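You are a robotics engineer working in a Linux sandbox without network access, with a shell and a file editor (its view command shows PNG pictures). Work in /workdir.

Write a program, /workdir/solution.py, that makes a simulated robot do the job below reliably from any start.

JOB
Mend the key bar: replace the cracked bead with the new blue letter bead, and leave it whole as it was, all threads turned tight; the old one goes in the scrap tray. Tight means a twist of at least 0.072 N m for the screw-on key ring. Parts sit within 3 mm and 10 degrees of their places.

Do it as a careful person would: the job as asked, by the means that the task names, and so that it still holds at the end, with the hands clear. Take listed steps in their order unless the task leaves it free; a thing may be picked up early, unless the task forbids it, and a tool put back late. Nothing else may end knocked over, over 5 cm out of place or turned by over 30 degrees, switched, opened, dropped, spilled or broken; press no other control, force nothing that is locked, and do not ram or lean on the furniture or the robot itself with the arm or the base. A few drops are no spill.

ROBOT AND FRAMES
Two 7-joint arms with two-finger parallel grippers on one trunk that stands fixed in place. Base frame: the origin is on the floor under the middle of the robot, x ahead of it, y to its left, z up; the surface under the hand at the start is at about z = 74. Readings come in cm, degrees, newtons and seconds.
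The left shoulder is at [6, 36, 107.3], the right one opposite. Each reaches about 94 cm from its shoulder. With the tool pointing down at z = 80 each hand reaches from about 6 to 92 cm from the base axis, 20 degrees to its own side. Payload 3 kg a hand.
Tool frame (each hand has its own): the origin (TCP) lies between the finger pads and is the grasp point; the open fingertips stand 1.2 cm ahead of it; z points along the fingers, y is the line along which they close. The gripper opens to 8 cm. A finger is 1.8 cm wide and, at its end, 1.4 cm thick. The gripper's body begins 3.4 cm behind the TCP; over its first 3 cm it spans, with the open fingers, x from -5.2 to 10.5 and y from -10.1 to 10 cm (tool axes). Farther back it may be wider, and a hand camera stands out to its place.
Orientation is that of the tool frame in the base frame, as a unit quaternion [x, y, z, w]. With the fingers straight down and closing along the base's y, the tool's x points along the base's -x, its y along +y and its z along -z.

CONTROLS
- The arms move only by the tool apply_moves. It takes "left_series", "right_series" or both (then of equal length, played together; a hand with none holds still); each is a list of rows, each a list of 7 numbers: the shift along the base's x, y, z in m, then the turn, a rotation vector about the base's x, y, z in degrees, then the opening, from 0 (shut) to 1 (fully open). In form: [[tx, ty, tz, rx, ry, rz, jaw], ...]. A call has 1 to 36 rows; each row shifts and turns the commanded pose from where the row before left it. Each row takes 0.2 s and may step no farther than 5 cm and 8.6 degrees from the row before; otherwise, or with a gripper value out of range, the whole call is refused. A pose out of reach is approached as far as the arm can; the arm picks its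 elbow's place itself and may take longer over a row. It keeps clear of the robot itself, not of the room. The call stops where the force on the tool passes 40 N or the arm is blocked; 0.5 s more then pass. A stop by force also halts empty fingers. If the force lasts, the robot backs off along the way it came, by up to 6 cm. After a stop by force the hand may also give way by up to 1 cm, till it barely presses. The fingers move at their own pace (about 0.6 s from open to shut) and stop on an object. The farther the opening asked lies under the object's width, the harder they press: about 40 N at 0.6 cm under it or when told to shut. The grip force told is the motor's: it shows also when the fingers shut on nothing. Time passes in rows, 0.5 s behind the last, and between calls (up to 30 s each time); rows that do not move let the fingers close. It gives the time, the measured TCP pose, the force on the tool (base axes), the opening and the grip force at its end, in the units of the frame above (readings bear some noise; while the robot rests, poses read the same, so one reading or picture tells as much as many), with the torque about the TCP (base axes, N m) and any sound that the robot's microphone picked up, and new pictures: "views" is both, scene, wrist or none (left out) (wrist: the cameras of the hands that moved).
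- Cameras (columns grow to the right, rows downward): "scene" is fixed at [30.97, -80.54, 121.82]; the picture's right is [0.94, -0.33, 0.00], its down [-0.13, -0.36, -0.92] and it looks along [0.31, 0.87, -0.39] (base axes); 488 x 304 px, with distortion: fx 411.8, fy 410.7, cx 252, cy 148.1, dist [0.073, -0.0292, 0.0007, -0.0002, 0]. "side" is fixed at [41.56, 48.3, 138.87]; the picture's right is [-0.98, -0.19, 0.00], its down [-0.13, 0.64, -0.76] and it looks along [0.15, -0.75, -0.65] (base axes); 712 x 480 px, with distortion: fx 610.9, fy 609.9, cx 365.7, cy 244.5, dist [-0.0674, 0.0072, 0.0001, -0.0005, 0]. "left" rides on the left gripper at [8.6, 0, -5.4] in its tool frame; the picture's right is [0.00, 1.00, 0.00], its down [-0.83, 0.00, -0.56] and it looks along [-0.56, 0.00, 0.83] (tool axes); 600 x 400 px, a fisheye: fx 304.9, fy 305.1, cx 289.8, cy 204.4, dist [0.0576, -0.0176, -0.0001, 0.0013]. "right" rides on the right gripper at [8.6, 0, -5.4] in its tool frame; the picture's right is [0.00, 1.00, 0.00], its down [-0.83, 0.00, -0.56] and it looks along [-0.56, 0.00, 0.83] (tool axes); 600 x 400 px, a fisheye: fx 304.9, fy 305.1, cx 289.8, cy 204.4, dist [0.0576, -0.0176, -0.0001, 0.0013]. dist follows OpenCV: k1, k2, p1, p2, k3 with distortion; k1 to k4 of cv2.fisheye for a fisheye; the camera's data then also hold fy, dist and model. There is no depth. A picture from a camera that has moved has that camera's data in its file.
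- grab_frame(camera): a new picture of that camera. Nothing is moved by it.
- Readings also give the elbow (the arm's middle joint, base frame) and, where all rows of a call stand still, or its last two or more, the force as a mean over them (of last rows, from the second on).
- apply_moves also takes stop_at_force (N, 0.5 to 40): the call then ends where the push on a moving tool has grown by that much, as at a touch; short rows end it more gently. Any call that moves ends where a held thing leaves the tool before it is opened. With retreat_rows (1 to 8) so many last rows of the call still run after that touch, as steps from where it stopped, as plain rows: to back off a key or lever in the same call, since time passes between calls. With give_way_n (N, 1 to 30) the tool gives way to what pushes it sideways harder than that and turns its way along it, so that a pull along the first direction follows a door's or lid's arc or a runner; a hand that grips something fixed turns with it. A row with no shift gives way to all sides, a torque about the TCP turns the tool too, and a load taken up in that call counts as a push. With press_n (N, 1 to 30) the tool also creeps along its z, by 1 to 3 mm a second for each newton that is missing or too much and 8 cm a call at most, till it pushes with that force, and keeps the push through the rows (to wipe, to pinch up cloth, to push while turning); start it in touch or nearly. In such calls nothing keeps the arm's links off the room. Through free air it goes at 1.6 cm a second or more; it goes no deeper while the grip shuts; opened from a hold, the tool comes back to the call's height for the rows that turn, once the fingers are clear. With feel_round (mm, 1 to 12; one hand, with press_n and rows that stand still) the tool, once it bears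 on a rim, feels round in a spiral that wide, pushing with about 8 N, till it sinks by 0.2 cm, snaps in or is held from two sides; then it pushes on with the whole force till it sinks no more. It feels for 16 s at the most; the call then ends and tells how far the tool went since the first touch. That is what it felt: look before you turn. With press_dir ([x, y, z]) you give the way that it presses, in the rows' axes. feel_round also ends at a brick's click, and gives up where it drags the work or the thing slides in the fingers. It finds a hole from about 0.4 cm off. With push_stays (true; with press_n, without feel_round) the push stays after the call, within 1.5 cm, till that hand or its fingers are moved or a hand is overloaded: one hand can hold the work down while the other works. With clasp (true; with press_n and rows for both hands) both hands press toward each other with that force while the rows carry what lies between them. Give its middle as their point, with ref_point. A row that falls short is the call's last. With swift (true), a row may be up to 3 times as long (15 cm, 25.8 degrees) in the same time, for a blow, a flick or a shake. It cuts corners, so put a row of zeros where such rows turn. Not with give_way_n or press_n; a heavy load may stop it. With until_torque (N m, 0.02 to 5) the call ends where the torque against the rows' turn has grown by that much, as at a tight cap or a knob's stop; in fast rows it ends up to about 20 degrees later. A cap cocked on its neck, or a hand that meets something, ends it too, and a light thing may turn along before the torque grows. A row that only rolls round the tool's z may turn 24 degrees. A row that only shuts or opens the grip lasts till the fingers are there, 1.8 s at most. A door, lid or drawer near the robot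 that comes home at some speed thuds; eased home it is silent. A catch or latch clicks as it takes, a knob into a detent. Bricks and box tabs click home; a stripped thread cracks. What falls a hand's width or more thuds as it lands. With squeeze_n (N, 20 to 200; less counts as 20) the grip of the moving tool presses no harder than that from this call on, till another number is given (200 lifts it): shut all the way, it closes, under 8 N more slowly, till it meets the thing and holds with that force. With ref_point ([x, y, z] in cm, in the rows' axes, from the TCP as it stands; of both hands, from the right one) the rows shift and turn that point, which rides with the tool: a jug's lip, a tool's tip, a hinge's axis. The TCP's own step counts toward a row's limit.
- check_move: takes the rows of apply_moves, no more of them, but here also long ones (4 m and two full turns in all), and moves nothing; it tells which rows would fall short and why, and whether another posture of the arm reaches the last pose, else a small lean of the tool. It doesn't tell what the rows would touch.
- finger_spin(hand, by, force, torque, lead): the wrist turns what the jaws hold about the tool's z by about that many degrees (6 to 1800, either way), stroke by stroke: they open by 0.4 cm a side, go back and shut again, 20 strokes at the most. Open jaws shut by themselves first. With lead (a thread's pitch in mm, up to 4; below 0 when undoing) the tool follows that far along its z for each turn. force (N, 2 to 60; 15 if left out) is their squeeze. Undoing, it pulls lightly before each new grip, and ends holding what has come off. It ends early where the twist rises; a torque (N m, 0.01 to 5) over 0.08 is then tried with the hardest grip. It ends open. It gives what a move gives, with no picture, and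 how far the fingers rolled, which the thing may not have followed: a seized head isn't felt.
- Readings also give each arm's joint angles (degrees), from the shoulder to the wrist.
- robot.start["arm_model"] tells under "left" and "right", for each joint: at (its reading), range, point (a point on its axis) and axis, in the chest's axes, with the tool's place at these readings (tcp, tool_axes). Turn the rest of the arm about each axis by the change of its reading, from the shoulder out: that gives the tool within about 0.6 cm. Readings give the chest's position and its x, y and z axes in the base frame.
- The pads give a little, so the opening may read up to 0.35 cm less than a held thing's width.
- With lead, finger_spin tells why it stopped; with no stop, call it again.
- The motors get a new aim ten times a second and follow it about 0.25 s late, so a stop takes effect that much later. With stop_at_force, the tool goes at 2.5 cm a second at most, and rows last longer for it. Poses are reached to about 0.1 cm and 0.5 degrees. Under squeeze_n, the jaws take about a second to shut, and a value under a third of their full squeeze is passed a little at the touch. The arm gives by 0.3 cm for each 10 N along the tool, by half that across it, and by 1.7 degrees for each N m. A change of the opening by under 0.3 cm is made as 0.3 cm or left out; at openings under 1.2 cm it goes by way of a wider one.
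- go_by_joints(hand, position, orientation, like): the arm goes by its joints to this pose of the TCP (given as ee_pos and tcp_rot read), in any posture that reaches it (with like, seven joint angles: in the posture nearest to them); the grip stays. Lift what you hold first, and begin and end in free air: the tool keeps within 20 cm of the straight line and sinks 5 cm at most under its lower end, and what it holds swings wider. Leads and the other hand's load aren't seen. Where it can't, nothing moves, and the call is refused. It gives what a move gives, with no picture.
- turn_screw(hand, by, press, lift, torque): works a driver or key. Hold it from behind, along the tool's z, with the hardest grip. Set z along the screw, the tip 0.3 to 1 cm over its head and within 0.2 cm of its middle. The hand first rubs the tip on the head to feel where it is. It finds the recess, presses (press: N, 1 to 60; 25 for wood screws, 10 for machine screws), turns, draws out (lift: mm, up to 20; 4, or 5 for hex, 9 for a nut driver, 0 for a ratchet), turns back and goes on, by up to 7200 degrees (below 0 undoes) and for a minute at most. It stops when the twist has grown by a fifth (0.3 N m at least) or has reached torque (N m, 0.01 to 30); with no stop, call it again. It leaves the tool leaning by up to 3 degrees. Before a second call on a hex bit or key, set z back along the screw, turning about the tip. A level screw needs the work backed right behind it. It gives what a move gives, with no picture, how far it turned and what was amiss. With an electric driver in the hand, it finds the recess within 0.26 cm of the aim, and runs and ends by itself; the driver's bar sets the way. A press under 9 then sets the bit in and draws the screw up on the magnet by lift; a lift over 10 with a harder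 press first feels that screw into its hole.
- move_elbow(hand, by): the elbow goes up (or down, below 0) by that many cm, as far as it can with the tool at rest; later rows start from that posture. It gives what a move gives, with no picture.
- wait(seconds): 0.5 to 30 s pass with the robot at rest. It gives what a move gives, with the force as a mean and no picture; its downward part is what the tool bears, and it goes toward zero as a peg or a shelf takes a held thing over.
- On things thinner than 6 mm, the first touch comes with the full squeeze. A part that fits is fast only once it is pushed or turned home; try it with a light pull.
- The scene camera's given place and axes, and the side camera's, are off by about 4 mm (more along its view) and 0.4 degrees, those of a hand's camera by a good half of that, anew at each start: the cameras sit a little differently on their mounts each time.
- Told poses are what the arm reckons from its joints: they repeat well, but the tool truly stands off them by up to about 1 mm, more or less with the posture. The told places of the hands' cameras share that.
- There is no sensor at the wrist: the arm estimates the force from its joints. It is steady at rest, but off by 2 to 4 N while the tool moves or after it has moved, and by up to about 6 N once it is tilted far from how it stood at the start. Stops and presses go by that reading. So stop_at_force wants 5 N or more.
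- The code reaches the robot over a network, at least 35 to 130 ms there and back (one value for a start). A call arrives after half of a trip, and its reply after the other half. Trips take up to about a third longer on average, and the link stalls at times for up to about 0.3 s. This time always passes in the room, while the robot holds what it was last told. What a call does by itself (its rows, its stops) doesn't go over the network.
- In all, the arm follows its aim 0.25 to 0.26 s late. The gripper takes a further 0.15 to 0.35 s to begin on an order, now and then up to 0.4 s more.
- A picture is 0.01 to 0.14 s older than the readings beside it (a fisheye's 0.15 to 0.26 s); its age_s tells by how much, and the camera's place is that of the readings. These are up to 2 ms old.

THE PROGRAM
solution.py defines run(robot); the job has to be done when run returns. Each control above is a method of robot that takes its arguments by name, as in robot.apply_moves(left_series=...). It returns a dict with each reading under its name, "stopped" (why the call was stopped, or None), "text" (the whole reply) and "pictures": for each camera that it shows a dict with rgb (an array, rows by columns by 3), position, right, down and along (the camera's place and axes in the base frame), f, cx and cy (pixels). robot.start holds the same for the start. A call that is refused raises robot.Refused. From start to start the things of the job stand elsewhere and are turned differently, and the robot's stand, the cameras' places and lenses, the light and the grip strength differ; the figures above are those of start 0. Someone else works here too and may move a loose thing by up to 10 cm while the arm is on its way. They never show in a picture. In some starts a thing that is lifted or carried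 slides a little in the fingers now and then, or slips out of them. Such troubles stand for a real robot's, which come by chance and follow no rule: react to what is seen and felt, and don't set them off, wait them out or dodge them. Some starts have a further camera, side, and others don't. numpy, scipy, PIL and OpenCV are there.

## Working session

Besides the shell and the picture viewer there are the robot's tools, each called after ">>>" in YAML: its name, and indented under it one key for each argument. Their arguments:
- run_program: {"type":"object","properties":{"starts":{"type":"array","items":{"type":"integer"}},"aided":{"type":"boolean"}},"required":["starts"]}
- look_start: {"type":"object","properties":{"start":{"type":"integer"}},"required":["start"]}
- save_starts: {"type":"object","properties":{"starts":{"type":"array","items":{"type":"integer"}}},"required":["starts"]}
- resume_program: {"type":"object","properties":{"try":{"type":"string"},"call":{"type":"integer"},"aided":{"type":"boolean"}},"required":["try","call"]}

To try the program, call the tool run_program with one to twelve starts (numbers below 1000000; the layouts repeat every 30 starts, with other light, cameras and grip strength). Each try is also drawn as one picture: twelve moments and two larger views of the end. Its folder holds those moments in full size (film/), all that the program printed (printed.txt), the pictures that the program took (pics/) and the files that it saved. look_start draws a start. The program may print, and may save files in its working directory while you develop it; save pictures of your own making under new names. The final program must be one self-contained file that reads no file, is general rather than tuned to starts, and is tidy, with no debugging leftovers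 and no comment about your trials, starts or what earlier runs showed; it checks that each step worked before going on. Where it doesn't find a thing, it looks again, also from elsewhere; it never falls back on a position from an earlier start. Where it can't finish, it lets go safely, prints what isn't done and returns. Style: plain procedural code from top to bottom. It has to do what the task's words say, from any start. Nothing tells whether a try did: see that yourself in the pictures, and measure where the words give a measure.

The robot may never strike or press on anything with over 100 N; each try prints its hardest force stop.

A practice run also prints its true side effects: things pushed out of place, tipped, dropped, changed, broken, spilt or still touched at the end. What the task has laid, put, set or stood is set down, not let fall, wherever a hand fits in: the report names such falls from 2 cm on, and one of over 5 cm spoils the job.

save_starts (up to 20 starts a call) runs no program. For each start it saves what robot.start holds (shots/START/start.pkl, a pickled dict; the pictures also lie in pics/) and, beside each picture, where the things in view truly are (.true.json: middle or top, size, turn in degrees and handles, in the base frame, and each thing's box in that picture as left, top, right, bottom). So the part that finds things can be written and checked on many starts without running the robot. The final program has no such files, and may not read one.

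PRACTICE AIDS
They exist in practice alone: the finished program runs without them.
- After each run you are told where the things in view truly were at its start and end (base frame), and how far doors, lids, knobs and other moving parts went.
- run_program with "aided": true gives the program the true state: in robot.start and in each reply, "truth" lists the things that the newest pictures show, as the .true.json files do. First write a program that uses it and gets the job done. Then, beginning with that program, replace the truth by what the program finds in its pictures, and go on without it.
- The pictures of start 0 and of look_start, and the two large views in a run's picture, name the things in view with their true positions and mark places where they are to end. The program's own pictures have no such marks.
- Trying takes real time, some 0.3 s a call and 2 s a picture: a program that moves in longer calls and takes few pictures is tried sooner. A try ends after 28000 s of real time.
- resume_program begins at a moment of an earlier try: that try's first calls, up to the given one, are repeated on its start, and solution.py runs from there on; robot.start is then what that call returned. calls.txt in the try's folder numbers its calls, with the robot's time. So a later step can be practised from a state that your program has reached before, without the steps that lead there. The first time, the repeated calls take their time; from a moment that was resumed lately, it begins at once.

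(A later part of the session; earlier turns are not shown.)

```bash
cd /workdir; wc -l dev/*.py; cat dev/a_head.py dev/b_move.py
```

```text
   125 dev/a_head.py
   249 dev/b_move.py
   344 dev/c_see.py
     6 dev/cam.py
    19 dev/cams.py
   108 dev/d_plan.py
    19 dev/e1.py
    15 dev/e2.py
    29 dev/e3.py
    23 dev/e4.py
    15 dev/e5.py
    19 dev/e6.py
   133 dev/e7.py
    14 dev/e8.py
   250 dev/e_parts.py
    20 dev/endsheet.py
   354 dev/f_job.py
    21 dev/handv.py
    52 dev/lib0.py
    45 dev/lib1.py
    17 dev/off.py
    24 dev/ringstat.py
    24 dev/ringstat2.py
    20 dev/ringstat3.py
    24 dev/ringstat4.py
     2 dev/sub.py
    35 dev/t1.py
    24 dev/t10.py
    14 dev/t11.py
    30 dev/t12.py
    38 dev/t13.py
    10 dev/t14.py
    14 dev/t15.py
    13 dev/t16.py
    17 dev/t2.py
    27 dev/t3.py
    13 dev/t4.py
    11 dev/t5.py
    24 dev/t6.py
     2 dev/t7.py
    47 dev/t8.py
    16 dev/t9.py
    35 dev/tp.py
    36 dev/traydata.py
  1158 dev/v1_dev.py
    10 dev/view.py
    79 dev/vis.py
    41 dev/wb.py
    39 dev/wb2.py
    73 dev/wrap.py
    16 dev/x_a.py
     4 dev/x_edge.py
    10 dev/x_far.py
    10 dev/x_hand.py
    23 dev/x_reach.py
    15 dev/x_rest.py
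    15 dev/x_sq.py
    11 dev/x_top.py
    16 dev/x_torque.py
     9 dev/x_tq.py
    26 dev/x_twist.py
  3932 total
"""Mend the key bar: swap its cracked bead for the new blue one.

Lengths are in cm, angles in degrees, all in the base frame. A part's pose is
(x, y, height of its underside, yaw). A hand's pose is (x, y, z, yaw, lean):
at yaw 0 its camera is on the robot's side, and a positive lean tips the
fingers toward the camera's side, which lifts the camera.
"""
import itertools
import math
import re
import time

import cv2
import numpy as np
from scipy.ndimage import maximum_filter1d
from scipy.optimize import least_squares
from scipy.spatial.transform import Rotation

TABLE = 74.0
BOARD = TABLE + 0.9
TRAY_FLOOR = TABLE + 0.4
TRAY_RIM = TABLE + 2.2
TRAY_HALF = np.array([5.0, 4.0])
STAND = [((5.5, 1.15), TABLE + 0.6), ((3.5, 3.0), TABLE + 1.2), ((2.0, 2.0), TABLE + 2.7)]
ROD_TOP = TABLE + 12.7
THREAD_START = TABLE + 12.35
SEAT = {'cracked': TABLE + 8.3, 'new': TABLE + 8.3, 'red': TABLE + 9.7, 'star': TABLE + 11.1, 'ring': TABLE + 12.0}
LOW = TABLE + 6.2
OVER_ROD = ROD_TOP + 2.9
OVER_RING = ROD_TOP + 6.0
HIGH = TABLE + 36.0
SURVEY = [(50, -26), (66, -26), (66, 0), (50, 0)]
REST = {'left': (42, 36), 'right': (42, -36)}

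# For each part: hue, spread of hue and least saturation with the table taken as grey, the turn that
# leaves it looking the same, its width in the jaws, the TCP's height over its underside and the opening for it.
NAME = {'ring': 'key ring', 'star': 'star bead', 'red': 'red bead', 'cracked': 'cracked bead', 'new': 'new bead'}
CUBES = ('cracked', 'new', 'red')
FALLEN = {'ring': 'toppled', 'star': 'on edge'}
COLOUR = {'ring': (42, 17, 0.3), 'toppled': (42, 17, 0.3), 'star': (341, 22, 0.28), 'on edge': (341, 22, 0.28),
          'star over red': (335, 20, 0.32), 'red': (357, 20, 0.42), 'cracked': (208, 20, 0.43), 'new': (208, 20, 0.43)}
PERIOD = {'ring': 180, 'toppled': 360, 'star': 72, 'on edge': 180, **dict.fromkeys(CUBES, 90)}
WIDTH = {'ring': 1.41, 'star': 2.26, **dict.fromkeys(CUBES, 1.35)}
GRIP_HEIGHT = {'ring': 1.62, 'toppled': 1.31, 'star': 1.36, 'on edge': 1.9, **dict.fromkeys(CUBES, 1.45)}
OPEN = {'ring': 3.7, 'toppled': 4.2, 'star': 3.7, 'on edge': 3.9, **dict.fromkeys(CUBES, 3.0)}
STAR_OFF_CENTRE = 0.12
HOOP_MIDDLE = 2.57
PITCH = 0.07
TIGHT = 0.11
TIGHTENING_TURN = 26
SOCKET_PLAY = 4
SEARCH = [(0, 0), (0.14, 0), (-0.14, 0), (0, 0.13), (0, -0.13), (0.28, 0), (-0.28, 0)]

# How far askew a part may be taken where it is hard to get at.
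SKEWS = {'ring': (15, 30, 60, 90), 'toppled': (25, 50), 'star': (12, 24), 'on edge': (30, 60, 90),
         **dict.fromkeys(CUBES, (10, 20, 30))}

# Ways to stand up what lies on its side: the lean to take it, the lean to put it down, its place along the pads.
TIPPING = {'toppled': [(48, -38, -0.6)], **dict.fromkeys((*CUBES, 'on edge'), [(-20, 44, 0.0), (40, -24, -0.4)])}

# Middle of a finger pad as the hand camera sees it with the jaws wide open, in the tool frame.
PAD = np.array([0.333, 4.382, 0.155])
UP = np.array([0.0, 0.0, 1.0])
SHORT = 'out of reach'

state = {}


def circle(count, radius, first=0.0):
    angles = np.radians(first + np.arange(count) * 360 / count)
    return radius * np.stack([np.cos(angles), np.sin(angles)], axis=1)


def prism(outline, low, high):
    return np.array([[x, y, z] for x, y in outline for z in (low, high)])


def block(xs, ys, zs):
    return np.stack(np.meshgrid(xs, ys, zs), axis=-1).reshape(-1, 3)


# Points whose hull is each part's shape ('toppled' is the ring on its side, 'on edge' the star on two tips),
# and the directions to compare outlines in.
CUBE = np.vstack([block((-1, 1), (-1, 1), (-1, 1)) * (0.57 + 0.13 * axis) for axis in np.eye(3)]) + 0.7 * UP
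HOOP = np.array([[(1.17 + a) * c, b, HOOP_MIDDLE + (1.17 + a) * s] for c, s in circle(28, 1) for a, b in circle(8, 0.19)])
RING = np.vstack([prism(circle(20, 0.71), 0, 1.38), HOOP])
SHAPE = {'ring': RING,
         'toppled': Rotation.from_euler('zy', [90, 99], degrees=True).apply(RING - HOOP_MIDDLE * UP) + 0.51 * UP,
         'star': prism(circle(5, 1.29, -90), 0.17, 0.65),
         'on edge': prism(circle(5, 1.29), -0.24, 0.24)[:, ::-1] + 1.05 * UP,
         **dict.fromkeys(CUBES, CUBE)}
COMPASS = circle(24, 1)

# Points on the hand behind its fingers, in the tool frame: body, box, camera and neck; and points round the wrist joint.
BODY = np.vstack([block(np.linspace(-2.3, 2.3, 5), np.linspace(-10.1, 10.1, 21), [-3.4, -4.7]),
                  block([-3.3, 3.3], np.linspace(-10.1, 10.1, 21), [-5.8, -7.3, -8.8, -10.3]),
                  block([-5.3, -4.0], [-1.5, 0, 1.5], [-4.4, -6.0, -7.5, -9.0]),
                  [(x, y, z) for x, z in ((9.6, -4.5), (11, -6.7), (7.5, -6), (6, -7), (4.5, -8), (9.5, -9))
                   for y in (-1.5, 0, 1.5)],
                  prism(circle(20, 4.8), -11.5, -14), prism(circle(20, 5.6), -16.5, -19),
                  prism(circle(20, 5.6), -22, -25)])
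WRIST = np.vstack([prism(circle(12, 6.5), 0, -2.5), prism(circle(8, 4.0), -5.0, -6.0)])


def heading(yaw):
    return np.array([math.cos(math.radians(yaw)), math.sin(math.radians(yaw))])


def yaw_of(way):
    return math.degrees(math.atan2(way[1], way[0]))


def nearest(yaw, period, wanted):
    return yaw + period * round((wanted - yaw) / period)


def apart(a, b):
    return float(np.linalg.norm(np.asarray(a)[:2] - np.asarray(b)[:2]))


def beyond(places, middle, yaw, half):
    """How far these places lie outside a rectangle; below 0 inside it."""
    return (np.abs((places[..., :2] - middle[:2]) @ np.array([heading(yaw), heading(yaw + 90)]).T) - half).max(axis=-1)


# ---------------------------------------------------------------- the arm and the room

def reading(name):
    return state['readings'][state['hand'] + '_' + name]


def tcp():
    return np.array(reading('ee_pos'), float)


def aim():
    return state['aim'][state['hand']].copy()


def attitude(yaw, lean):
    return Rotation.from_euler('ZY', [yaw, lean + 180], degrees=True)


def shoulder():
    return state['shoulder'][state['hand']]


def bearing(xy):
    return yaw_of(np.asarray(xy)[:2] - shoulder()[:2])


def easy_yaw():
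    return 90 if state['hand'] == 'right' else -90


def middle_yaw(xy):
    """The yaw in the middle of the hand's range over this place."""
    return bearing(xy) + easy_yaw() / 2


def wrist(pose):
    axis = attitude(*pose[3:]).apply(UP)
    neck = np.asarray(pose[:3]) - 20.7 * axis
    inward = np.cross(np.cross(axis, shoulder() - neck), axis)
    return neck + 8.8 * inward / np.linalg.norm(inward)


def within_reach(pose):
    """Whether the arm's lengths and its last joint allow this pose."""
    low, high = state['roll_range'][state['hand']]
    return (low + 12 < (bearing(pose) - pose[3]) * np.sign(easy_yaw()) < high - 12
            and np.linalg.norm(wrist(pose) - shoulder()) < 71.8)


def finger_points(pose, gap):
    across = gap / 2 + np.linspace(0.2, 1.4, 4)
    return pose[:3] + attitude(*pose[3:]).apply(block(np.linspace(-0.9, 0.9, 5), [*across, *-across], [1.2, 0, -1.7]))


def body_points(pose):
    return np.vstack([pose[:3] + attitude(*pose[3:]).apply(BODY), wrist(pose) + WRIST])


def before_card(xy):
    foot, behind = state['card']
    return (foot - np.asarray(xy)[..., :2]) @ behind


def tall_things(places, margin):
    """The height of the rod, its beads and the sloping card over these places, all grown by the margin."""
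    off = np.linalg.norm(places[..., :2] - state['rod'], axis=-1) - margin
    bar = np.where(off < 0.5, ROD_TOP + margin, np.where(off < 1.2, state['stack top'] + margin, TABLE))
    return np.maximum(bar, TABLE + np.minimum((margin + 0.3 - before_card(places)) * 2.7, 27))


def lowest(pose):
    """The least height at which the hand, placed and turned like this, passes safely over everything."""
    points = np.vstack([finger_points(pose, 2.0), body_points(pose)])
    return pose[2] + np.max(np.maximum(tall_things(points, 1.6), LOW - 1.2) - points[:, 2])


# ---------------------------------------------------------------- moving

def take_aim_from_readings():
    """Notes the measured pose as the commanded one, as the robot does after a stop."""
    turn = Rotation.from_quat(reading('tcp_rot'))
    yaw, lean, _ = (turn * attitude(0, 0).inv()).as_euler('ZYX', degrees=True)
    state['aim'][state['hand']] = np.array([*tcp(), nearest(yaw, 360, middle_yaw(tcp())), lean])
    state['turn'][state['hand']] = turn


def rows_along(way, step, turn_step):
    """Rows from the commanded pose straight through each pose of the way, with shifts in whole tenths of a mm."""
    rows, start, before = [], aim(), state['turn'][state['hand']]
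    for goal in way:
        change, askew = goal - start, (before * attitude(*start[3:]).inv()).as_rotvec()
        only_rolls = np.abs([*change[:3], start[4], goal[4], *askew]).max() < 0.005
        turn = (np.linalg.norm(change[3:]) + math.degrees(np.linalg.norm(askew))) / max(turn_step, 22.5 * only_rolls)
        count = max(1, math.ceil(max(np.linalg.norm(change[:3]) / step, turn) - 1e-6))
        shares = np.arange(count + 1) / count
        shifts = np.diff(np.round(start[:3] - aim()[:3] + np.outer(shares, change[:3]), 2), axis=0) / 100
        for share, shift in zip(shares[1:], shifts):
            after = Rotation.from_rotvec(askew * (1 - share)) * attitude(*(start + share * change)[3:])
            roll = (after * before.inv()).as_rotvec(degrees=True)
            rows.append([*shift.round(4).tolist(), *roll.tolist(), min(state['gap'][state['hand']] / 8, 1)])
            before = after
        start = goal
    return rows


def follow(way, step=3.0, guard=None):
    """Moves the hand through these poses. Gives the reason for a stop, or None."""
    hand, rows = state['hand'], rows_along(way, step, 8.0)
    options = {'stop_at_force': guard} if guard else {}
    for first in range(0, len(rows), 36):
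        reply = state['robot'].apply_moves(**{hand + '_series': rows[first:first + 36]}, **options)
        state['readings'].update(reply)
        stop = reply['stopped'] or (SHORT if SHORT in reply['text'] else None)
        if stop:
            if 'as far along' in stop:
                state['aim'][hand][2] = tcp()[2]
            else:
                take_aim_from_readings()
            if 'left the tool' in stop:
                state['readings'].update(state['robot'].wait(seconds=0.6))
            return stop
    state['aim'][hand], state['turn'][hand] = way[-1], attitude(*way[-1][3:])
    return None


def go(xy=None, z=None, yaw=None, lean=None, gap=None, step=3.0):
    """A straight move through free air, taken up again if it is interrupted. What is left out stays."""
    goal = aim()
    for index, value in ((slice(0, 2), xy), (2, z), (3, yaw), (4, lean)):
        if value is not None:
            goal[index] = value
    if gap is not None:
        state['gap'][state['hand']] = float(gap)
    if all(follow([goal], step) not in (None, SHORT) for _ in range(3)):
        raise RuntimeError('the arm is blocked')


def lower(z, step=0.5):
    """Goes down by feel; tells whether the hand got there. A stop without a lasting push is passed over."""
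    for _ in range(3):
        stop = follow([aim() + np.eye(5)[2] * (z - aim()[2])], step, guard=7)
        if not stop or 'left the tool' in stop:
            return not stop
        touched = tcp()[2]
        if touched < z + 0.08:
            return True
        follow([aim() - np.eye(5)[2] * min(0.4, touched - z)], 0.07, guard=7)
        if tcp()[2] > touched - 0.12:
            return False
    return False


def rise():
    if aim()[2] < OVER_RING - 0.05:
        go(z=OVER_RING)


def drawn_in(xy):
    return shoulder()[:2] + min(apart(xy, shoulder()), 72) * heading(bearing(xy))


def rest():
    """Takes the hand up and to its own side; by its joints if it falls short or the arm has wound itself up."""
    hand, robot = state['hand'], state['robot']
    rise()
    if aim()[2] < HIGH - 8:
        go(xy=drawn_in(aim()) - 4 * heading(bearing(aim())), z=HIGH - 8, lean=0)
    go(xy=REST[hand], z=HIGH, yaw=0, lean=0, step=4.0)
    note('rest', tcp(), reading('joint angles'))  #DEV
    posture = robot.start[hand + '_joint angles']
    if apart(tcp(), REST[hand]) > 2 or np.abs(np.subtract(reading('joint angles'), posture)).max() > 50:
        reply = robot.go_by_joints(hand=hand, position=[*REST[hand], HIGH], orientation=[0, 1, 0, 0], like=posture)
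        state['readings'].update(reply)
        take_aim_from_readings()
        note('=== BY JOINTS', tcp(), reading('joint angles'))  #DEV


def travel(xy, z, yaw, lean=0.0):
    """Goes across at height z, and higher where something tall is in the way. Stops where a held part is lost.

    At the edge of its reach the hand does its turning upright and farther in; failing that, it sets out afresh.
    Tells whether it arrived."""
    held, stop = state['held'], None
    for attempt in range(3):
        if stop == SHORT and attempt == 2:
            rest()
            go(xy=drawn_in(xy), z=HIGH - 8)
        corners = np.array([[*aim()[:2], z, *aim()[3:]], [*xy, z, yaw, lean]])
        if stop == SHORT or not all(within_reach(pose) for pose in np.linspace(*corners, 12)):
            corners = np.array([corners[0], *[[*drawn_in(pose), z, pose[3], 0] for pose in corners], corners[1]])
        way = np.vstack([np.linspace(a, b, 2 + int(max(apart(a, b) / 2.2, np.linalg.norm((b - a)[3:]) / 7.9)))
                         for a, b in zip(corners, corners[1:])])
        way[:, 2] = maximum_filter1d([max(z, lowest(pose)) for pose in way], 3)
        stop = follow(way)
        if not stop or held and not carries(held):
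            break
    return not stop


def settle(xy):
    """Brings the measured TCP onto xy, ending with a downward step like the descent that follows."""
    for _ in range(3):
        error = np.asarray(xy) - tcp()[:2]
        if np.linalg.norm(error) < 0.04:
            return
        z = aim()[2]
        go(xy=aim()[:2] + error, z=z + 0.15)
        go(z=z)


def holds(kind):
    """Whether the jaws stand at this part's proper width."""
    return abs(reading('finger_gap') - WIDTH[kind]) < 0.2


def let_lie(kind):
    """Notes that the part has left the hand here."""
    state['held'], state['loose'][kind] = None, np.array([*tcp()[:2], TABLE, aim()[3]])


def carries(kind):
    """Whether the part is still in the jaws, in any way."""
    if state['held'] == kind and reading('finger_gap') < 0.15:
        note('LOST', kind, tcp(), held=kind)  #DEV
        let_lie(kind)
    return state['held'] == kind


def arm_agrees(pose):
    """Whether the robot itself says that it can come down to this pose."""
    rows = rows_along([pose + (0, 0, 6, 0, 0), pose], 10.0, 30.0)
    reply = state['robot'].check_move(**{state['hand'] + '_series': rows})
    short = re.search(r'fall short: row ([\d, ]+)', reply['text'])
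    return not short or int(short[1].split(',')[-1]) < len(rows) - 1


def other_hand():
    return 'left' if state['hand'] == 'right' else 'right'


def use(hand):
    """Sends the working hand away and goes on with the other."""
    if hand != state['hand']:
        rest()
        state['hand'] = hand
        if hand not in state['lens']:
            survey()
```

```bash
cd /workdir; cat dev/c_see.py
```

```text
# ---------------------------------------------------------------- seeing

def distortion(pic, angle):
    return 1 + sum(k * angle ** (2 * n + 2) for n, k in enumerate(pic['dist']))


def axes(pic):
    return np.array([pic['right'], pic['down'], pic['along']])


def project(pic, points):
    seen = (np.asarray(points, float) - pic['position']) @ axes(pic).T
    radius = np.hypot(seen[..., 0], seen[..., 1]) + 1e-9
    angle = np.arctan2(radius, seen[..., 2])
    scale = angle * distortion(pic, angle) / radius
    return seen[..., :2] * scale[..., None] * (pic['f'], pic['fy']) + (pic['cx'], pic['cy'])


def at_height(pic, pixel, z):
    """The point at height z that this pixel shows."""
    flat = (np.asarray(pixel) - (pic['cx'], pic['cy'])) / (pic['f'], pic['fy'])
    angle = radius = np.linalg.norm(flat) + 1e-9
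    for _ in range(6):
        angle = radius / distortion(pic, angle)
    ray = np.array([*(flat * math.sin(angle) / radius), math.cos(angle)]) @ axes(pic)
    return pic['position'] + ray * (z - pic['position'][2]) / min(ray[2], -0.05)


def sample(pic, points, image=None):
    pixels = project(pic, points).astype(np.float32)
    return cv2.remap(pic['image'] if image is None else image, pixels[..., 0], pixels[..., 1], cv2.INTER_LINEAR)


def snapshot():
    time.sleep(0.3)
    return state['robot'].grab_frame(camera=state['hand'])['pictures'][state['hand']]


def develop(pic):
    gain, offset = state['lens'][state['hand']]
    return {**pic, 'position': pic['position'] + offset @ axes(pic),
            'image': cv2.GaussianBlur((pic['rgb'] * gain).astype(np.float32), (0, 0), 0.6)}


def look():
    return develop(snapshot())


def calibrate(pics):
    """White balance from the table, the most purple large surface; the camera's true place from the finger pads."""
    pixels = np.vstack([cv2.blur(pic['rgb'], (5, 5))[10:270:4, 100:500:4].reshape(-1, 3) for pic in pics]) + 1.0
    pixels = pixels[pixels[:, 1] > 50]
    tint = pixels / pixels[:, 1:2]
    table = np.argsort(tint.sum(axis=1))[int(0.7 * len(tint)):int(0.9 * len(tint))]
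    for radius in (0.05, 0.03, 0.03):
        table = np.linalg.norm(tint - np.median(tint[table], axis=0), axis=1) < radius
    gain = 1 / (np.median(tint[table], axis=0) * np.median(pixels[table, 1]))
    pic = pics[-1]
    pads = tcp() + Rotation.from_quat(reading('tcp_rot')).apply([PAD * (1, -1, 1), PAD])
    brightest = cv2.GaussianBlur(np.max([(p['rgb'] * gain).mean(axis=2) for p in pics], axis=0), (0, 0), 0.8)
    seen = []
    for column, row in project(pic, pads).astype(int):
        window = brightest[row - 45:row + 60, column - 45:column + 45]
        dark = window < 0.6 * np.percentile(window, 8) + 0.4 * np.percentile(window, 65)
        dark = cv2.morphologyEx(dark.astype(np.uint8), cv2.MORPH_OPEN, np.ones((5, 5), np.uint8))
        _, _, sizes, centres = cv2.connectedComponentsWithStats(dark)
        seen.append(centres[1 + np.argmax(sizes[1:, 4])] + (column - 45, row - 45))
    offset = least_squares(lambda o: (project({**pic, 'position': pic['position'] + o @ axes(pic)}, pads) - seen).ravel(),
                           np.zeros(3)).x
    state['lens'][state['hand']] = gain, offset
    note('lens', 1 / gain, offset)  #DEV


def survey(back=0, aside=0):
    """Pictures of the work place from high up, taken from the hand's own side."""
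    pics, places = [], [(x - back, (y + aside) * np.sign(easy_yaw())) for x, y in SURVEY]
    rise()
    for xy in sorted([places, places[::-1]], key=lambda way: apart(way[0], aim()))[0]:
        go(xy=xy, z=HIGH, yaw=0, lean=0, step=4.0)
        pics.append(snapshot())
    if state['hand'] not in state['lens']:
        calibrate(pics)
    return [develop(pic) for pic in pics]


def hsv(image):
    return cv2.split(cv2.cvtColor(np.maximum(image, 1e-3).astype(np.float32), cv2.COLOR_RGB2HSV))


def coloured(image, kind):
    wanted, spread, least = COLOUR[kind]
    hue, saturation, _ = hsv(image + 0.1)
    off = ((hue - wanted + 180) % 360 - 180) / spread
    return (saturation * (1 - off ** 2) > least).astype(np.uint8)


def without_rim(pic):
    """The picture with long strips of the ring's colour painted grey: the bead board's wooden rim has that colour."""
    hue, saturation, value = hsv(pic['image'] + 0.1)
    wooden = ((hue > 30) & (hue < 49) & (saturation > 0.22)).astype(np.float32)
    half, rim = int(3.5 * pic['f'] / (pic['position'][2] - TABLE + 5)), np.zeros_like(wooden)
    for end in (half * circle(90, 1)[:45]).round().astype(int):
        line = cv2.line(np.zeros((2 * half + 1,) * 2, np.float32), half - end, half + end, 1)
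        rim += cv2.filter2D((cv2.filter2D(wooden, -1, line / line.sum()) > 0.9).astype(np.float32), -1, line)
    rim = cv2.dilate(rim, np.ones((3, 3), np.uint8)) > 0.5
    return {**pic, 'image': np.where(rim[..., None], 0.8 * value[..., None], pic['image'])}


def shape_at(kind, pose):
    c, s = heading(pose[3])
    return SHAPE[kind] @ np.array([[c, s, 0], [-s, c, 0], [0, 0, 1]]) + pose[:3]


def outline(pic, kind, pose, margin):
    """How far the part's colour reaches in each direction, within a margin (cm) round its expected picture."""
    pixels = project(pic, shape_at(kind, pose))
    shown = ((pixels > 6) & (pixels < np.array(pic['rgb'].shape[1::-1]) - 7)).all(axis=1)
    shown = shown[(pixels @ COMPASS.T).argmax(axis=0)]
    if kind == 'star' and abs(pose[2] - SEAT['star']) < 1:
        kind, shown = 'star over red', shown & (COMPASS[:, 1] > -0.75)
    if shown.mean() < 0.45:
        return None
    margin = 1.5 + margin * pic['f'] / np.linalg.norm(pose[:3] - pic['position'])
    low = np.maximum(pixels.min(axis=0) - margin, 0).astype(int)
    high = (pixels.max(axis=0) + margin).astype(int) + 1
    crop = cv2.resize(pic['image'][low[1]:high[1], low[0]:high[0]], None, fx=3, fy=3, interpolation=cv2.INTER_CUBIC)
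    hull = cv2.convexHull(((pixels - low) * 3 + 1).astype(np.int32))
    inside = cv2.fillConvexPoly(np.zeros(crop.shape[:2], np.uint8), hull, 1)
    near = cv2.polylines(inside.copy(), [hull], True, 1, int(6 * margin))
    mask = cv2.morphologyEx(coloured(crop, kind) & near, cv2.MORPH_OPEN, np.ones((4, 4), np.uint8))
    _, labels = cv2.connectedComponents(cv2.dilate(mask, np.ones((9, 9), np.uint8)))
    covered = np.bincount(labels[(mask & inside) > 0], minlength=labels.max() + 1)
    if covered.sum() < 0.12 * inside.sum():
        return None
    points = (np.argwhere((covered > 0.15 * covered.max())[labels] & (mask > 0))[:, ::-1] - 1) / 3 + low
    return np.where(shown, (points @ COMPASS.T).max(axis=0) + 0.5, np.nan)


def fit(pics, kind, guess, margins):
    """Fits a part's pose to its outlines. Gives the misfit in pixels, endless if the part isn't there, and the pose."""
    pose, yaws = np.array(guess, float), np.arange(0, PERIOD[kind], min(PERIOD[kind] / 4, 45))
    for margin in margins:
        outlines = [outline(pic, kind, pose, margin) for pic in pics]
        if any(seen is None for seen in outlines):
            return math.inf, pose

        def misfit(trial):
            expected = [(project(pic, shape_at(kind, trial)) @ COMPASS.T).max(axis=0) for pic in pics]
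            return np.nan_to_num(np.ravel(expected) - np.ravel(outlines))

        best = min((least_squares(misfit, pose + (0, 0, 0, yaw), loss='soft_l1', f_scale=0.7, x_scale=(0.1, 0.1, 0.1, 5))
                    for yaw in yaws), key=lambda result: result.cost)
        pose, yaws = best.x, [0]
    pose[3] = nearest(pose[3], PERIOD[kind], guess[3])
    note('fit', kind, pose, round(np.percentile(np.abs(best.fun), 75), 1), part=kind, pose=pose)  #DEV
    return np.percentile(np.abs(best.fun), 75), pose


def sightings(pics, kind, z):
    """Places at height z where several pictures agree on a spot of the part's colour, the best seen first."""
    spots = []
    for index, pic in enumerate(pics):
        mask = cv2.morphologyEx(coloured(pic['image'], kind), cv2.MORPH_CLOSE, np.ones((5, 5), np.uint8))
        _, _, sizes, centres = cv2.connectedComponentsWithStats(mask)
        for size, centre in zip(sizes[1:, 4], centres[1:]):
            point = at_height(pic, centre, z)
            area = size * (np.linalg.norm(point - pic['position']) / pic['f']) ** 2
            if size >= 6 and 0.25 < area < 9 and apart(point, pic['position']) < 60:
                spots.append((index, point[:2]))
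    groups = [{index: other for index, other in spots if apart(other, point) < 1.3} for _, point in spots]
    places = []
    for group in sorted(groups, key=len, reverse=True):
        place = np.mean(list(group.values()), axis=0)
        if len(group) >= min(2, len(pics)) and all(apart(place, other) > 2 for other in places):
            places.append(place)
    return places


def faces(pose):
    return [UP, *(np.array([*heading(pose[3] + turn), 0]) for turn in (0, 90, 180, 270))]


def lettering(pics, pose, normal, top):
    """The white on one face of a cube, drawn with this direction as its top, and how squarely that face is seen."""
    middle = pose[:3] + 0.55 * UP + (0.68, 0.68, 0.85) * normal
    squareness = [(pic['position'] - middle) @ normal / np.linalg.norm(pic['position'] - middle) for pic in pics]
    steps = np.linspace(-0.8, 0.8, 97)
    image = sample(pics[np.argmax(squareness)],
                   middle + steps[:, None, None] * top + steps[:, None] * np.cross(top, normal))
    return image.min(axis=2) / np.median(image.max(axis=2)), max(squareness)


def learn_letter(pics, pose):
    image, _ = max((lettering(pics, pose, normal, UP) for normal in faces(pose)[1:]), key=lambda face: face[1])
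    return (image + image[::-1])[15:-15, 15:-15]


def top_of_cube(pics, kind, pose):
    """The direction in which the tops of a cube's letters point.

    The blue letter reads the same upside down, and a bead that was stood up by the hand has not turned right over."""
    def likeness(top):
        seen = [lettering(pics, pose, normal, top) for normal in faces(pose) if abs(normal @ top) < 0.5]
        return sum((cv2.matchTemplate(image, state['letter'][kind], cv2.TM_CCOEFF_NORMED).max() - 0.65) * squareness
                   for image, squareness in seen if squareness > 0.3)

    note('letters', kind, np.round([likeness(top) for top in faces(pose) + [-UP]], 2))  #DEV
    return max(faces(pose) + [-UP] * (kind == 'red' and kind not in state['stood']), key=likeness)


def plan_view(pics, middle, half, cell, z, test):
    """For a square of cells at height z: the share of the pictures showing a cell in which it passes the test."""
    steps = np.arange(-half, half + cell / 2, cell)
    xs, ys = np.meshgrid(middle[0] + steps, middle[1] + steps, indexing='ij')
    points = np.dstack([xs, ys, np.full_like(xs, z)])
    passed, shown = np.zeros(xs.shape), np.zeros(xs.shape)
    for pic in pics:
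        column, row = np.moveaxis(project(pic, points), -1, 0)
        in_view = (column > 5) & (column < 580) & (row > 3) & (row < 280)
        passed += in_view & test(*hsv(sample(pic, points, cv2.GaussianBlur(pic['image'], (0, 0), 1.0))))
        shown += in_view
    return passed / np.maximum(shown, 1), points[..., :2]


def is_table(hue, saturation, value):
    return (value > 0.3) & ((saturation < 0.055) | ((saturation < 0.25) & (hue > 215) & (hue < 330)))


def is_board(hue, saturation, value):
    return (value > 0.3) & (hue > 35) & (hue < 74) & (saturation > 0.1) & (saturation < 0.6)


def is_paper(hue, saturation, value):
    return (value > 0.7) & (hue > 40) & (hue < 95) & (saturation > 0.07) & (saturation < 0.3)


def is_grey(hue, saturation, value):
    return (value > 0.15) & (hue > 66) & (hue < 200) & (saturation > 0.04) & (saturation < 0.25)


def find_card(pics):
    """The foot of the card behind the bar, as a point and the direction that leads behind it."""
    share, cells = plan_view(pics, state['rod'] + (14, 0), 24, 0.5, TABLE, is_paper)
    paper = (share > 0.6) & (cells[..., 0] > state['rod'][0] + 7)
    paper = cv2.morphologyEx(paper.astype(np.uint8), cv2.MORPH_OPEN, np.ones((2, 2), np.uint8))
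    count, labels, sizes, _ = cv2.connectedComponentsWithStats(cv2.dilate(paper, np.ones((2, 2), np.uint8)))
    if count < 2 or sizes[1:, 4].max() < 600:
        return state['rod'] + (60, 0), heading(0)
    points = cells[labels == 1 + np.argmax(sizes[1:, 4])]
    fronts = {yaw: np.percentile(points @ heading(yaw), 0.5) for yaw in range(-30, 31, 2)}
    yaw = max(fronts, key=lambda y: np.sum(points @ heading(y) < fronts[y] + 1.5))
    return fronts[yaw] * heading(yaw), heading(yaw)


def find_tray(pics, middle, half):
    """The pose of the grey rectangle of the tray's size that has table round it, or None."""
    grey, cells = plan_view(pics, middle, half, 0.25, TRAY_RIM, is_grey)
    table, _ = plan_view(pics, middle, half, 0.25, TRAY_RIM, is_table)
    offsets = block(np.arange(-8, 8.1, 0.25), np.arange(-8, 8.1, 0.25), [0])[:, 1::-1]
    best_score, best = 0.58, None
    for yaw in range(0, 180, 5):
        outside = beyond(offsets, np.zeros(2), yaw, TRAY_HALF).reshape(65, 65)
        inside, around = (band / band.sum() for band in (outside < -0.1, (outside > 0.1) & (outside < 1.1)))
        score = (cv2.filter2D(grey, -1, inside - around, borderType=cv2.BORDER_CONSTANT)
                 - np.maximum(0.7 - cv2.filter2D(table, -1, around, borderType=cv2.BORDER_CONSTANT), 0))
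        if score.max() > best_score:
            best_score, best = score.max(), np.array([*cells.reshape(-1, 2)[score.argmax()], TRAY_FLOOR, yaw])
    note('tray', best, round(best_score, 2))  #DEV
    return best


def look_round(xy, z, yaw):
    """Two pictures from over a place, a quarter turn apart; the second is taken at the yaw given."""
    first = yaw + (90 if yaw < middle_yaw(xy) else -90)
    if apart(xy, aim()) > 1.5 or aim()[2] < z - 0.05 or abs(aim()[4]) > 2:
        travel(xy, z, first)
    go(yaw=first, lean=0)
    go(xy=xy, z=z)
    pics = [look()]
    go(yaw=yaw)
    return pics + [look()]


def side_view(pic, across, heights, ahead=0.0):
    """The picture of an upright sheet through the rod that faces the camera."""
    side = pic['right'][:2] / np.linalg.norm(pic['right'][:2])
    foot = state['rod'] + ahead * (pic['position'][:2] - state['rod']) / apart(pic['position'], state['rod'])
    return sample(pic, np.array([[[*(foot + offset * side), z] for offset in across] for z in heights])), side


def centre_on(pics, low, high, width):
    """Corrects the rod's place by the brass of this width that shows between two heights. Tells whether it did."""
    across, sides, offsets = np.arange(-1.2, 1.201, 0.02), [], []
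    for pic in pics:
        image, side = side_view(pic, across, np.linspace(low, high, 24))
        brass = [across[row > 0] for row in coloured(image, 'ring')]
        middles = [(row[0] + row[-1]) / 2 for row in brass if len(row) and abs(row[-1] - row[0] - width) < 0.18]
        note('side', len(middles), np.round(np.percentile(middles or [9], [10, 50, 90]), 3), np.median([np.ptp(r) for r in brass if len(r)] or [0]).round(2))  #DEV
        if len(middles) < 6:
            return False
        sides.append(side)
        offsets.append(np.median(middles))
    state['rod'] = state['rod'] + np.linalg.solve(sides, offsets)
    note('rod', state['rod'], rod=1)  #DEV
    return True


def star_under(pics, ring):
    """The yaw of the star bead, from those of its tips that show beside the ring's cap."""
    angles, pink, spots = [], [], circle(120, 1.05)
    for pic in pics:
        clear = np.abs(spots @ pic['right'][:2]) > 0.85
        image = sample(pic, np.pad(spots[clear], ((0, 0), (0, 1)))[None] + ring[:3] - 0.55 * UP)[0]
        angles += (3 * np.flatnonzero(clear)).tolist()
        pink += ((image[:, 0] - image[:, 1]) / image.sum(axis=1)).tolist()
    return max(range(54, 126),
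               key=lambda yaw: np.corrcoef(pink, np.cos(5 * np.radians(np.array(angles) + 90 - yaw)))[0, 1])


def lower_cubes(pics):
    """The yaw of the cubes that stay on the bar: the one at which the lines between their colours run level."""
    sheet = block(np.arange(-0.5, 0.51, 0.05), SEAT['new'] - np.arange(0.9, 3.4, 0.04), [0]).reshape(-1, 21, 3)

    def sharpness(pic, yaw):
        facing = nearest(yaw, 90, yaw_of(pic['position'][:2] - state['rod']))
        image = sample(pic, sheet @ [[*heading(facing + 90), 0], UP, UP] + (*(state['rod'] + 0.7 * heading(facing)), 0))
        return np.sum(np.diff((image - image.mean(axis=2, keepdims=True)).mean(axis=1), axis=0) ** 2)

    return max(range(55, 126), key=lambda yaw: sum(sharpness(pic, yaw) for pic in pics))


def jaw_middle():
    """How far the middle between the gripping fingers stands from the TCP along the tool's y."""
    pic, turn = look(), Rotation.from_quat(reading('tcp_rot'))
    finger = block(np.linspace(-0.8, 0.8, 9), reading('finger_gap') / 2 + np.arange(0.1, 1.6, 0.04), [0.2])

    def likeness(shift):
        both = [sample(pic, (tcp() + turn.apply(finger * (1, sign, 1) + (0, shift, 0)))[None]) for sign in (1, -1)]
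        return np.corrcoef([np.sqrt(image.mean(axis=2)[0]) for image in both])[0, 1]

    note('jaw', round(max(np.arange(-0.2, 0.201, 0.01), key=likeness), 2))  #DEV
    return max(np.arange(-0.2, 0.201, 0.01), key=likeness)
```

```bash
cd /workdir; cat dev/d_plan.py dev/e_parts.py
```

```text
# ---------------------------------------------------------------- choosing poses and places

def fixtures(places):
    """The height of the tray and of the bar's stand over these places, 0 elsewhere."""
    outside = beyond(places, state['tray'], state['tray'][3], TRAY_HALF)
    heights = np.where(outside < -0.5, TRAY_FLOOR, np.where(outside < 0.3, TRAY_RIM, 0))
    for half, top in STAND:
        heights = np.where(beyond(places, state['rod'], state['home']['ring'], half) < 0, top, heights)
    return heights


def ground_plan(pics, middle, part):
    """Heights of what lies round a place, as (corner, cells), leaving out the part that is being handled."""
    table, cells = plan_view(pics, middle, 24, 0.25, TABLE, is_table)
    board, _ = plan_view(pics, middle, 24, 0.25, BOARD, is_board)
    heights = np.where(table > 0.3, TABLE, np.where(board > 0.3, BOARD, TABLE + 2.7)).astype(np.float32)
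    heights = cv2.morphologyEx(heights, cv2.MORPH_CLOSE, np.ones((4, 4), np.uint8))
    if part != state['held']:
        heights[np.linalg.norm(cells - middle[:2], axis=-1) < OPEN[part] / 2 + 0.1] = middle[2]
    heights = np.where(fixtures(cells) > 0, fixtures(cells), heights)
    for kind, pose in state['loose'].items():
        if kind != part:
            heights[np.linalg.norm(cells - pose[:2], axis=-1) < 1.2] = pose[2] + SHAPE[kind][:, 2].max() + 0.2
    return cells[0, 0], np.maximum(cv2.dilate(heights, np.ones((3, 3), np.uint8)), tall_things(cells, 0))


def overlap(ground, pose, gap):
    """How much of the hand would be in the things round it at this pose; endless if that is the bar or the card.

    A wall that the shutting jaws would catch along with the part counts far more."""
    (corner, heights), body = ground, body_points(pose) - 0.4 * UP
    if (body[:, 2] < tall_things(body, 0.5)).any():
        return math.inf
    points = np.vstack([finger_points(pose, gap), body])
    rows, columns = np.clip(np.round((points[:, :2] - corner) / 0.25).astype(int), 0, len(heights) - 1).T
    between = pose[:3] + attitude(*pose[3:]).apply(block([0], np.linspace(-gap, gap, 20) / 2, [1.0]))
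    return (np.clip(heights[rows, columns] - points[:, 2], 0, 1).sum()
            + 20 * np.clip(fixtures(between) - between[:, 2], 0, 1).sum())


def choose(ground, options, limit, tried=()):
    """Of options (reluctance, pose, gap, ...), the best one that the arm reaches, if its cost stays under the limit.

    Poses like those that were tried before cost more."""
    best, refusals = None, 0
    for reluctance, pose, gap, *more in sorted(options, key=lambda option: option[0]):
        if reluctance >= limit or refusals > 30:
            break
        if within_reach(pose):
            cost = (reluctance + 2 * overlap(ground, pose, gap)
                    + 3 * sum(apart(pose, old) < 1 and apart(pose[3:], old[3:]) < 15 for old in tried))
            if cost < limit and arm_agrees(pose):
                best, limit = (pose, gap, *more), cost - 0.2
            refusals += cost < limit
    note('choice', refusals, round(limit + .2, 1), *best, round(overlap(ground, *best[:2]), 1)) if best else note('nochoice', refusals, limit, len(options))  #DEV
    return best


def yaws_like(yaw, period):
    return [nearest(yaw, period, 0) + turn for turn in np.arange(-360, 361, period)]


def pose_for(point, yaw, lean, hold):
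    """The hand's pose that has this point at the place hold of the tool frame."""
    return np.array([*(point - attitude(yaw, lean).apply(hold)), yaw, lean])


def square_hold(kind):
    return np.array([0, STAR_OFF_CENTRE * (kind == 'star'), 0.75])


def grips(shape, pose, leans=(0,), skews=(0,), shifts=(0,), rake=0):
    """Ways to take a part, as options whose last item is where in the tool frame the part is then held.

    With a rake the jaws come down wide open and to one side, and one finger slides the part to their middle."""
    options, point = [], pose[:3] + (GRIP_HEIGHT[shape] - 0.75) * UP
    for lean, skew, shift in itertools.product(leans, skews, shifts):
        cos, sin = heading(lean)
        depth = 0.45 - (0.45 - 0.9 * abs(sin) - shift * sin) / cos
        hold = square_hold(shape) + (shift, rake * (4 - OPEN[shape] / 2), depth)
        for yaw in yaws_like(pose[3] + skew, min(PERIOD[shape], 180)):
            reluctance = (abs(lean) / 20 + abs(skew) / 20 + abs(shift) + 3 * max(0, hold[2] - 1.1)
                          + abs(yaw - pose[3]) / 200)
            options += [(reluctance + OPEN[shape] - min(gap, OPEN[shape]), pose_for(point, yaw, lean, hold), gap, hold)
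                        for gap in ([8.0] if rake else [OPEN[shape], OPEN[shape] - 0.6])]
    return options


def free_spots():
    """Places on the bare table with room for the hand all round, the handiest first; the table's front is shunned."""
    share, cells = plan_view(state['views'], state['rod'], 22, 0.5, TABLE, is_table)
    free = (share > 0.4) & (fixtures(cells) == 0)
    room = 0.5 * cv2.distanceTransform(np.pad(free, 1).astype(np.uint8), cv2.DIST_L2, 5)[1:-1, 1:-1]
    for kind, pose in state['loose'].items():
        if kind != state['held']:
            room = np.minimum(room, np.linalg.norm(cells - pose[:2], axis=-1) - 1.4)
    distance = np.linalg.norm(cells - state['rod'], axis=-1)
    usable = (distance > 11) & (distance < 22) & (before_card(cells) > 13) & (room > 2.5)
    for hand in ('right', state['hand']):
        usable &= np.linalg.norm(cells - state['shoulder'][hand][:2], axis=-1) < 76
    if not usable.any():
        raise RuntimeError('there is no free place on the table')
    wanted = 13.2 if holds(state['held']) else 15.5
    trouble = (np.maximum(distance - wanted, 5 * (wanted - distance)) - 8 * np.minimum(room, 4.5)
               + 2 * np.maximum(state['rod'][0] - 7 - cells[..., 0], 0))
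    return cells[usable][np.argsort(trouble[usable])]


# ---------------------------------------------------------------- loose parts

def over(xy):
    """The place nearest to xy over which the upright hand can turn freely."""
    place = np.array(xy[:2], float)
    for _ in range(60):
        if within_reach((*place, OVER_RING, 0, 0)) and before_card(place) > 8:
            break
        place -= heading(bearing(place))
    return place


def viewing_yaw(xy, change=0):
    """A yaw for looking round over this place; next to the bar, one that keeps the bar out of the way."""
    middle, yaw = middle_yaw(xy), max(0, easy_yaw(), key=lambda end: abs(end - aim()[3]))
    if apart(xy, state['rod']) < 7.5:
        yaw = nearest(yaw_of(state['rod'] - xy[:2]), 360, middle)
        yaw += math.copysign(45, yaw - middle)
    return np.clip(yaw + change, middle - 130, middle + 130)


def cleared(pics, kind):
    return [without_rim(pic) for pic in pics] if kind == 'ring' else pics


def candidates(pics, kind, near):
    """Sightings of a loose part that aren't something else, the nearest first."""
    others = state['others'] + [pose for other, pose in state['loose'].items()
                                if other != kind and 'ring' not in (kind, other)]
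    places = [place for place in sightings(pics, kind, TABLE + 1.3)
              if before_card(place) > -0.5 and apart(place, state['rod']) < 48
              and all(apart(place, other) > 1.2 for other in others)]
    return sorted(places, key=lambda place: apart(place, near))[:3]


def recognise(pics, kind, guess):
    """Notes the pose of a loose part seen near the guess. Gives its shape and the direction of its top, or None."""
    shapes, margins = sorted({kind, FALLEN.get(kind, kind)}), (2.0, 0.8, 0.25) if kind in FALLEN else (0.9, 0.25)
    misfit, pose, shape = min(((*fit(pics, shape, guess, margins), shape) for shape in shapes),
                              key=lambda found: found[0])
    if misfit > 4.5 or not TABLE - 1 < pose[2] < TABLE + 3.5:
        return None
    top = top_of_cube(pics, kind, pose) if kind in ('new', 'red') else faces(pose)[shape != kind]
    felt = np.mean([is_board(*hsv(sample(pic, prism(pose[:2] + circle(24, 1.9), BOARD, BOARD)[None]))) for pic in pics])
    floor = max(BOARD if 2 * felt - 1 + (pose[2] - TABLE - 0.4) / 0.45 > 0 else TABLE, fixtures(pose))
    if apart(pose, state['rod']) > 6 and floor != TRAY_RIM or abs(pose[2] - floor) < 0.5:
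        pose[2] = floor
    state['loose'][kind] = np.array([*pose[:2], max(pose[2], TABLE), pose[3]])
    return shape, top


def locate(kind):
    """Looks for a loose part where it was last, then all over. Gives the pictures that show it, its shape and its top."""
    places = [state['loose'][kind][:2]]
    for change in (0, 0, 45, -45):
        for place in places:
            pics = look_round(over(place), OVER_RING, viewing_yaw(place, change))
            clear = cleared(pics, kind)
            for spot in candidates(clear, kind, place):
                found = recognise(clear, kind, (*spot, TABLE + 0.4, state['loose'][kind][3]))
                if found:
                    return pics, *found
        state['views'] = survey(abs(change) / 5, change / 3)
        places = candidates(cleared(state['views'], kind), kind, state['loose'][kind]) or [state['loose'][kind][:2]]
    raise RuntimeError(f'the {NAME[kind]} is not to be found')


def look_closely(kind, shape, yaw):
    """Recognises a part anew from as low as the hand may turn."""
    pose = state['loose'][kind]
    z = max(pose[2] + SHAPE[shape][:, 2].max() + 4.2,
            *(lowest((*pose[:2], 0, any_yaw, 0)) for any_yaw in range(0, 360, 15)))
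    go(gap=OPEN[shape])
    return recognise(cleared(look_round(pose[:2], z, yaw), kind), kind, pose)


def take(kind, pose, gap):
    """Comes down to this pose and shuts the jaws. Tells whether they have something."""
    state['stood'].discard(kind)
    go(gap=gap)
    if travel(pose[:2], LOW, *pose[3:]) and lower(pose[2] + 2.0):
        settle(pose[:2])
        if lower(pose[2], step=0.3) or tcp()[2] < pose[2] + 0.45:
            go(gap=0)
            note('gripped', kind, reading('finger_gap'), reading('grip_force'), round(tcp()[2] - pose[2], 2), held=kind)  #DEV
            state['held'] = kind
    return carries(kind)


def set_down(kind, pose, gap):
    """Takes the held part to this pose, lowers it till it stands and lets go. Tells whether that worked."""
    if travel(pose[:2], LOW, *pose[3:]) and lower(pose[2] + 1.0):
        lower(pose[2] - 0.15, step=0.1)
    note('setting', kind, round(tcp()[2] - pose[2], 2), reading('wrist_force'), held=kind)  #DEV
    if not carries(kind) or tcp()[2] > pose[2] + (1.2 if holds(kind) else 3.0):
        rise()
        return False
    if holds(kind) and pose[4] == 0:
        state['stood'].add(kind)
    go(z=tcp()[2])
    go(gap=gap)
    if not abs(pose[4]) < 30: note('released', kind, held=kind)  #DEV
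    let_lie(kind)
    return True


def park(kind, height=None, lean=0.0, turn=0.0):
    """Puts the held part on a free spot, the TCP at this height over the table. Tells whether it got there.

    Failing that, the part is left on whatever lies under the hand."""
    z = TABLE + (height or GRIP_HEIGHT[kind])
    for attempt in range(4):
        if not carries(kind):
            return False
        spots, wanted = free_spots()[15 * attempt::30][:10], aim()[3] + turn
        options = [(rank / 2 + abs(yaw - nearest(wanted, 360, yaw)) / 60, np.array([*spot, z, yaw, lean]),
                    reading('finger_gap') + 1.5)
                   for rank, spot in enumerate(spots) for yaw in yaws_like(wanted, 30)]
        choice = choose(ground_plan(state['views'], state['rod'], kind), options, 40) if options else None
        if choice and set_down(kind, *choice):
            return True
    if carries(kind):
        lower(z, step=0.3)
        go(gap=reading('finger_gap') + 1.5)
        let_lie(kind)
    return False


def stand_up(kind, shape, top, ground, tried):
    """Tips a part that lies the wrong way up over onto a free spot. Tells whether there was room to try."""
    options = [(*option, last) for first, last, shift in TIPPING[shape]
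               for option in grips(shape, state['loose'][kind], (first,), shifts=(shift,))
               for way in ([top] if kind in ('ring', 'red') else [top, -top])
               if np.sign(first - last) * heading(option[1][3]) @ way[:2] - way[2] > 0.9]
    choice = choose(ground, options, 7, tried)
    if choice is None:
        return False
    pose, gap, hold, last = choice
    tried.append(pose)
    if take(kind, pose, gap):
        height = pose_for(UP * (HOOP_MIDDLE + 0.1 if kind == 'ring' else 0.9), 0, last, hold)[2]
        park(kind, height, last)
    return True


def bring_out(kind, shape, top, ground, tried):
    """Moves a part from an awkward place to a free spot, its top toward the robot if it lies on its side.

    Tells whether it did; a hand that finds no way to it makes room for the other."""
    part, leans, shifts = state['loose'][kind], (-28, -20, -10, 0, 10, 17, 23, 29, 35, 41, 47), (-0.5, 0, 0.5)
    skews = (0, *SKEWS[shape], *np.negative(SKEWS[shape]))
    left_may_be_better = 'left' not in state['lens'] and part[1] > -15 and apart(part, state['rod']) > 8
    choice = choose(ground, grips(shape, part, leans, skews, shifts), 12 if left_may_be_better else 30, tried)
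    if choice is None and not left_may_be_better:
        options = [option for rake in (-1, 1)
                   for option in grips(shape, part, range(-27, 34, 3), range(-40, 45, 5), shifts, rake)]
        choice = choose(ground, options, 60, tried)
    if choice is None:
        use(other_hand())
        return False
    pose, gap, _ = choice
    tried.append(pose)
    return take(kind, pose, gap) and park(kind, pose[2] - part[2], pose[4], 0 if top[2] else 180 - yaw_of(top))


def fetch(kind, hand='right'):
    """Takes a loose part with this hand so that it stands upright and centred between the jaws."""
    tried = []
    use(hand)
    for _ in range(20):
        pics, shape, top = locate(kind)
        part, plain = state['loose'][kind], None
        ground = ground_plan(pics, part, kind)
        if state['hand'] == hand and apart(over(part), part) < 0.5:
            if shape == kind and apart(part, state['rod']) > 7.5:
                plain = choose(ground, grips(kind, part), 2.5)
            found = look_closely(kind, shape, plain[0][3] if plain else viewing_yaw(part))
            if found is None:
                continue
            shape, top = found
            if top[2] < 1 and stand_up(kind, shape, top, ground, tried):
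                continue
        if plain is None or top[2] < 1:
            if bring_out(kind, shape, top, ground, tried):
                use(hand)
            continue
        pose = min((option[1] for option in grips(kind, state['loose'][kind])), key=lambda pose: abs(pose[3] - aim()[3]))
        if take(kind, pose, plain[1]) and holds(kind):
            return
        state['held'] = None
        go(gap=plain[1])
    raise RuntimeError(f'the {NAME[kind]} could not be picked up')


def glimpse_tray():
    travel(over(state['tray']), max(aim()[2], LOW + 4), 0)
    return find_tray([look()], state['tray'], 14)


def look_for_tray():
    """Makes sure where the tray is: looks where it was last, then all over."""
    tray = glimpse_tray()
    if tray is not None and apart(tray, state['tray']) < 2 and abs(heading(tray[3]) @ heading(state['tray'][3])) > 0.95:
        return
    for shift in (0, 14, -14):
        state['views'] = survey(0, shift)
        tray = find_tray(state['views'], state['rod'] + (0, 3), 32)
        if tray is not None:
            state['tray'] = tray
            return
    raise RuntimeError('the scrap tray is not to be found')


def lay_in_tray():
    """Lays the held cracked bead in the tray, or else on the table for the other hand. Tells whether it wasn't lost."""
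    for _ in range(3):
        tray, options = glimpse_tray(), []
        tray = state['tray'] = state['tray'] if tray is None else tray
        if not carries('cracked'):
            return False
        for a, b, lean in itertools.product((0, -1, 1, -2, 2, -3, 3), (0, -1, 1, -2, 2),
                                            (0, -10, 10, -18, 20, -24, 28, -30, 36)):
            point = (*(tray[:2] + a * heading(tray[3]) + b * heading(tray[3] + 90)),
                     TRAY_FLOOR + 0.7 * np.abs(heading(lean)).sum())
            options += [(math.hypot(a, b) / 2 + abs(lean) / 12 + abs(yaw - aim()[3]) / 200,
                         pose_for(point, yaw, lean, square_hold('cracked')), 2.1) for yaw in yaws_like(tray[3], 15)]
        choice = choose(ground_plan(state['views'], tray, 'cracked'), options, 30)
        if choice is None:
            break
        if set_down('cracked', *choice):
            return True
    if not park('cracked'):
        return False
    use(other_hand())
    return True


def see_to_scrap():
    """Makes sure that the cracked bead lies in the tray."""
    for _ in range(5):
        locate('cracked')
        look_for_tray()
        if beyond(state['loose']['cracked'], state['tray'], state['tray'][3], TRAY_HALF) < -0.4:
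            use('right')
            return
        fetch('cracked', state['hand'])
        lay_in_tray()
    raise RuntimeError('the cracked bead is not in the tray')
```

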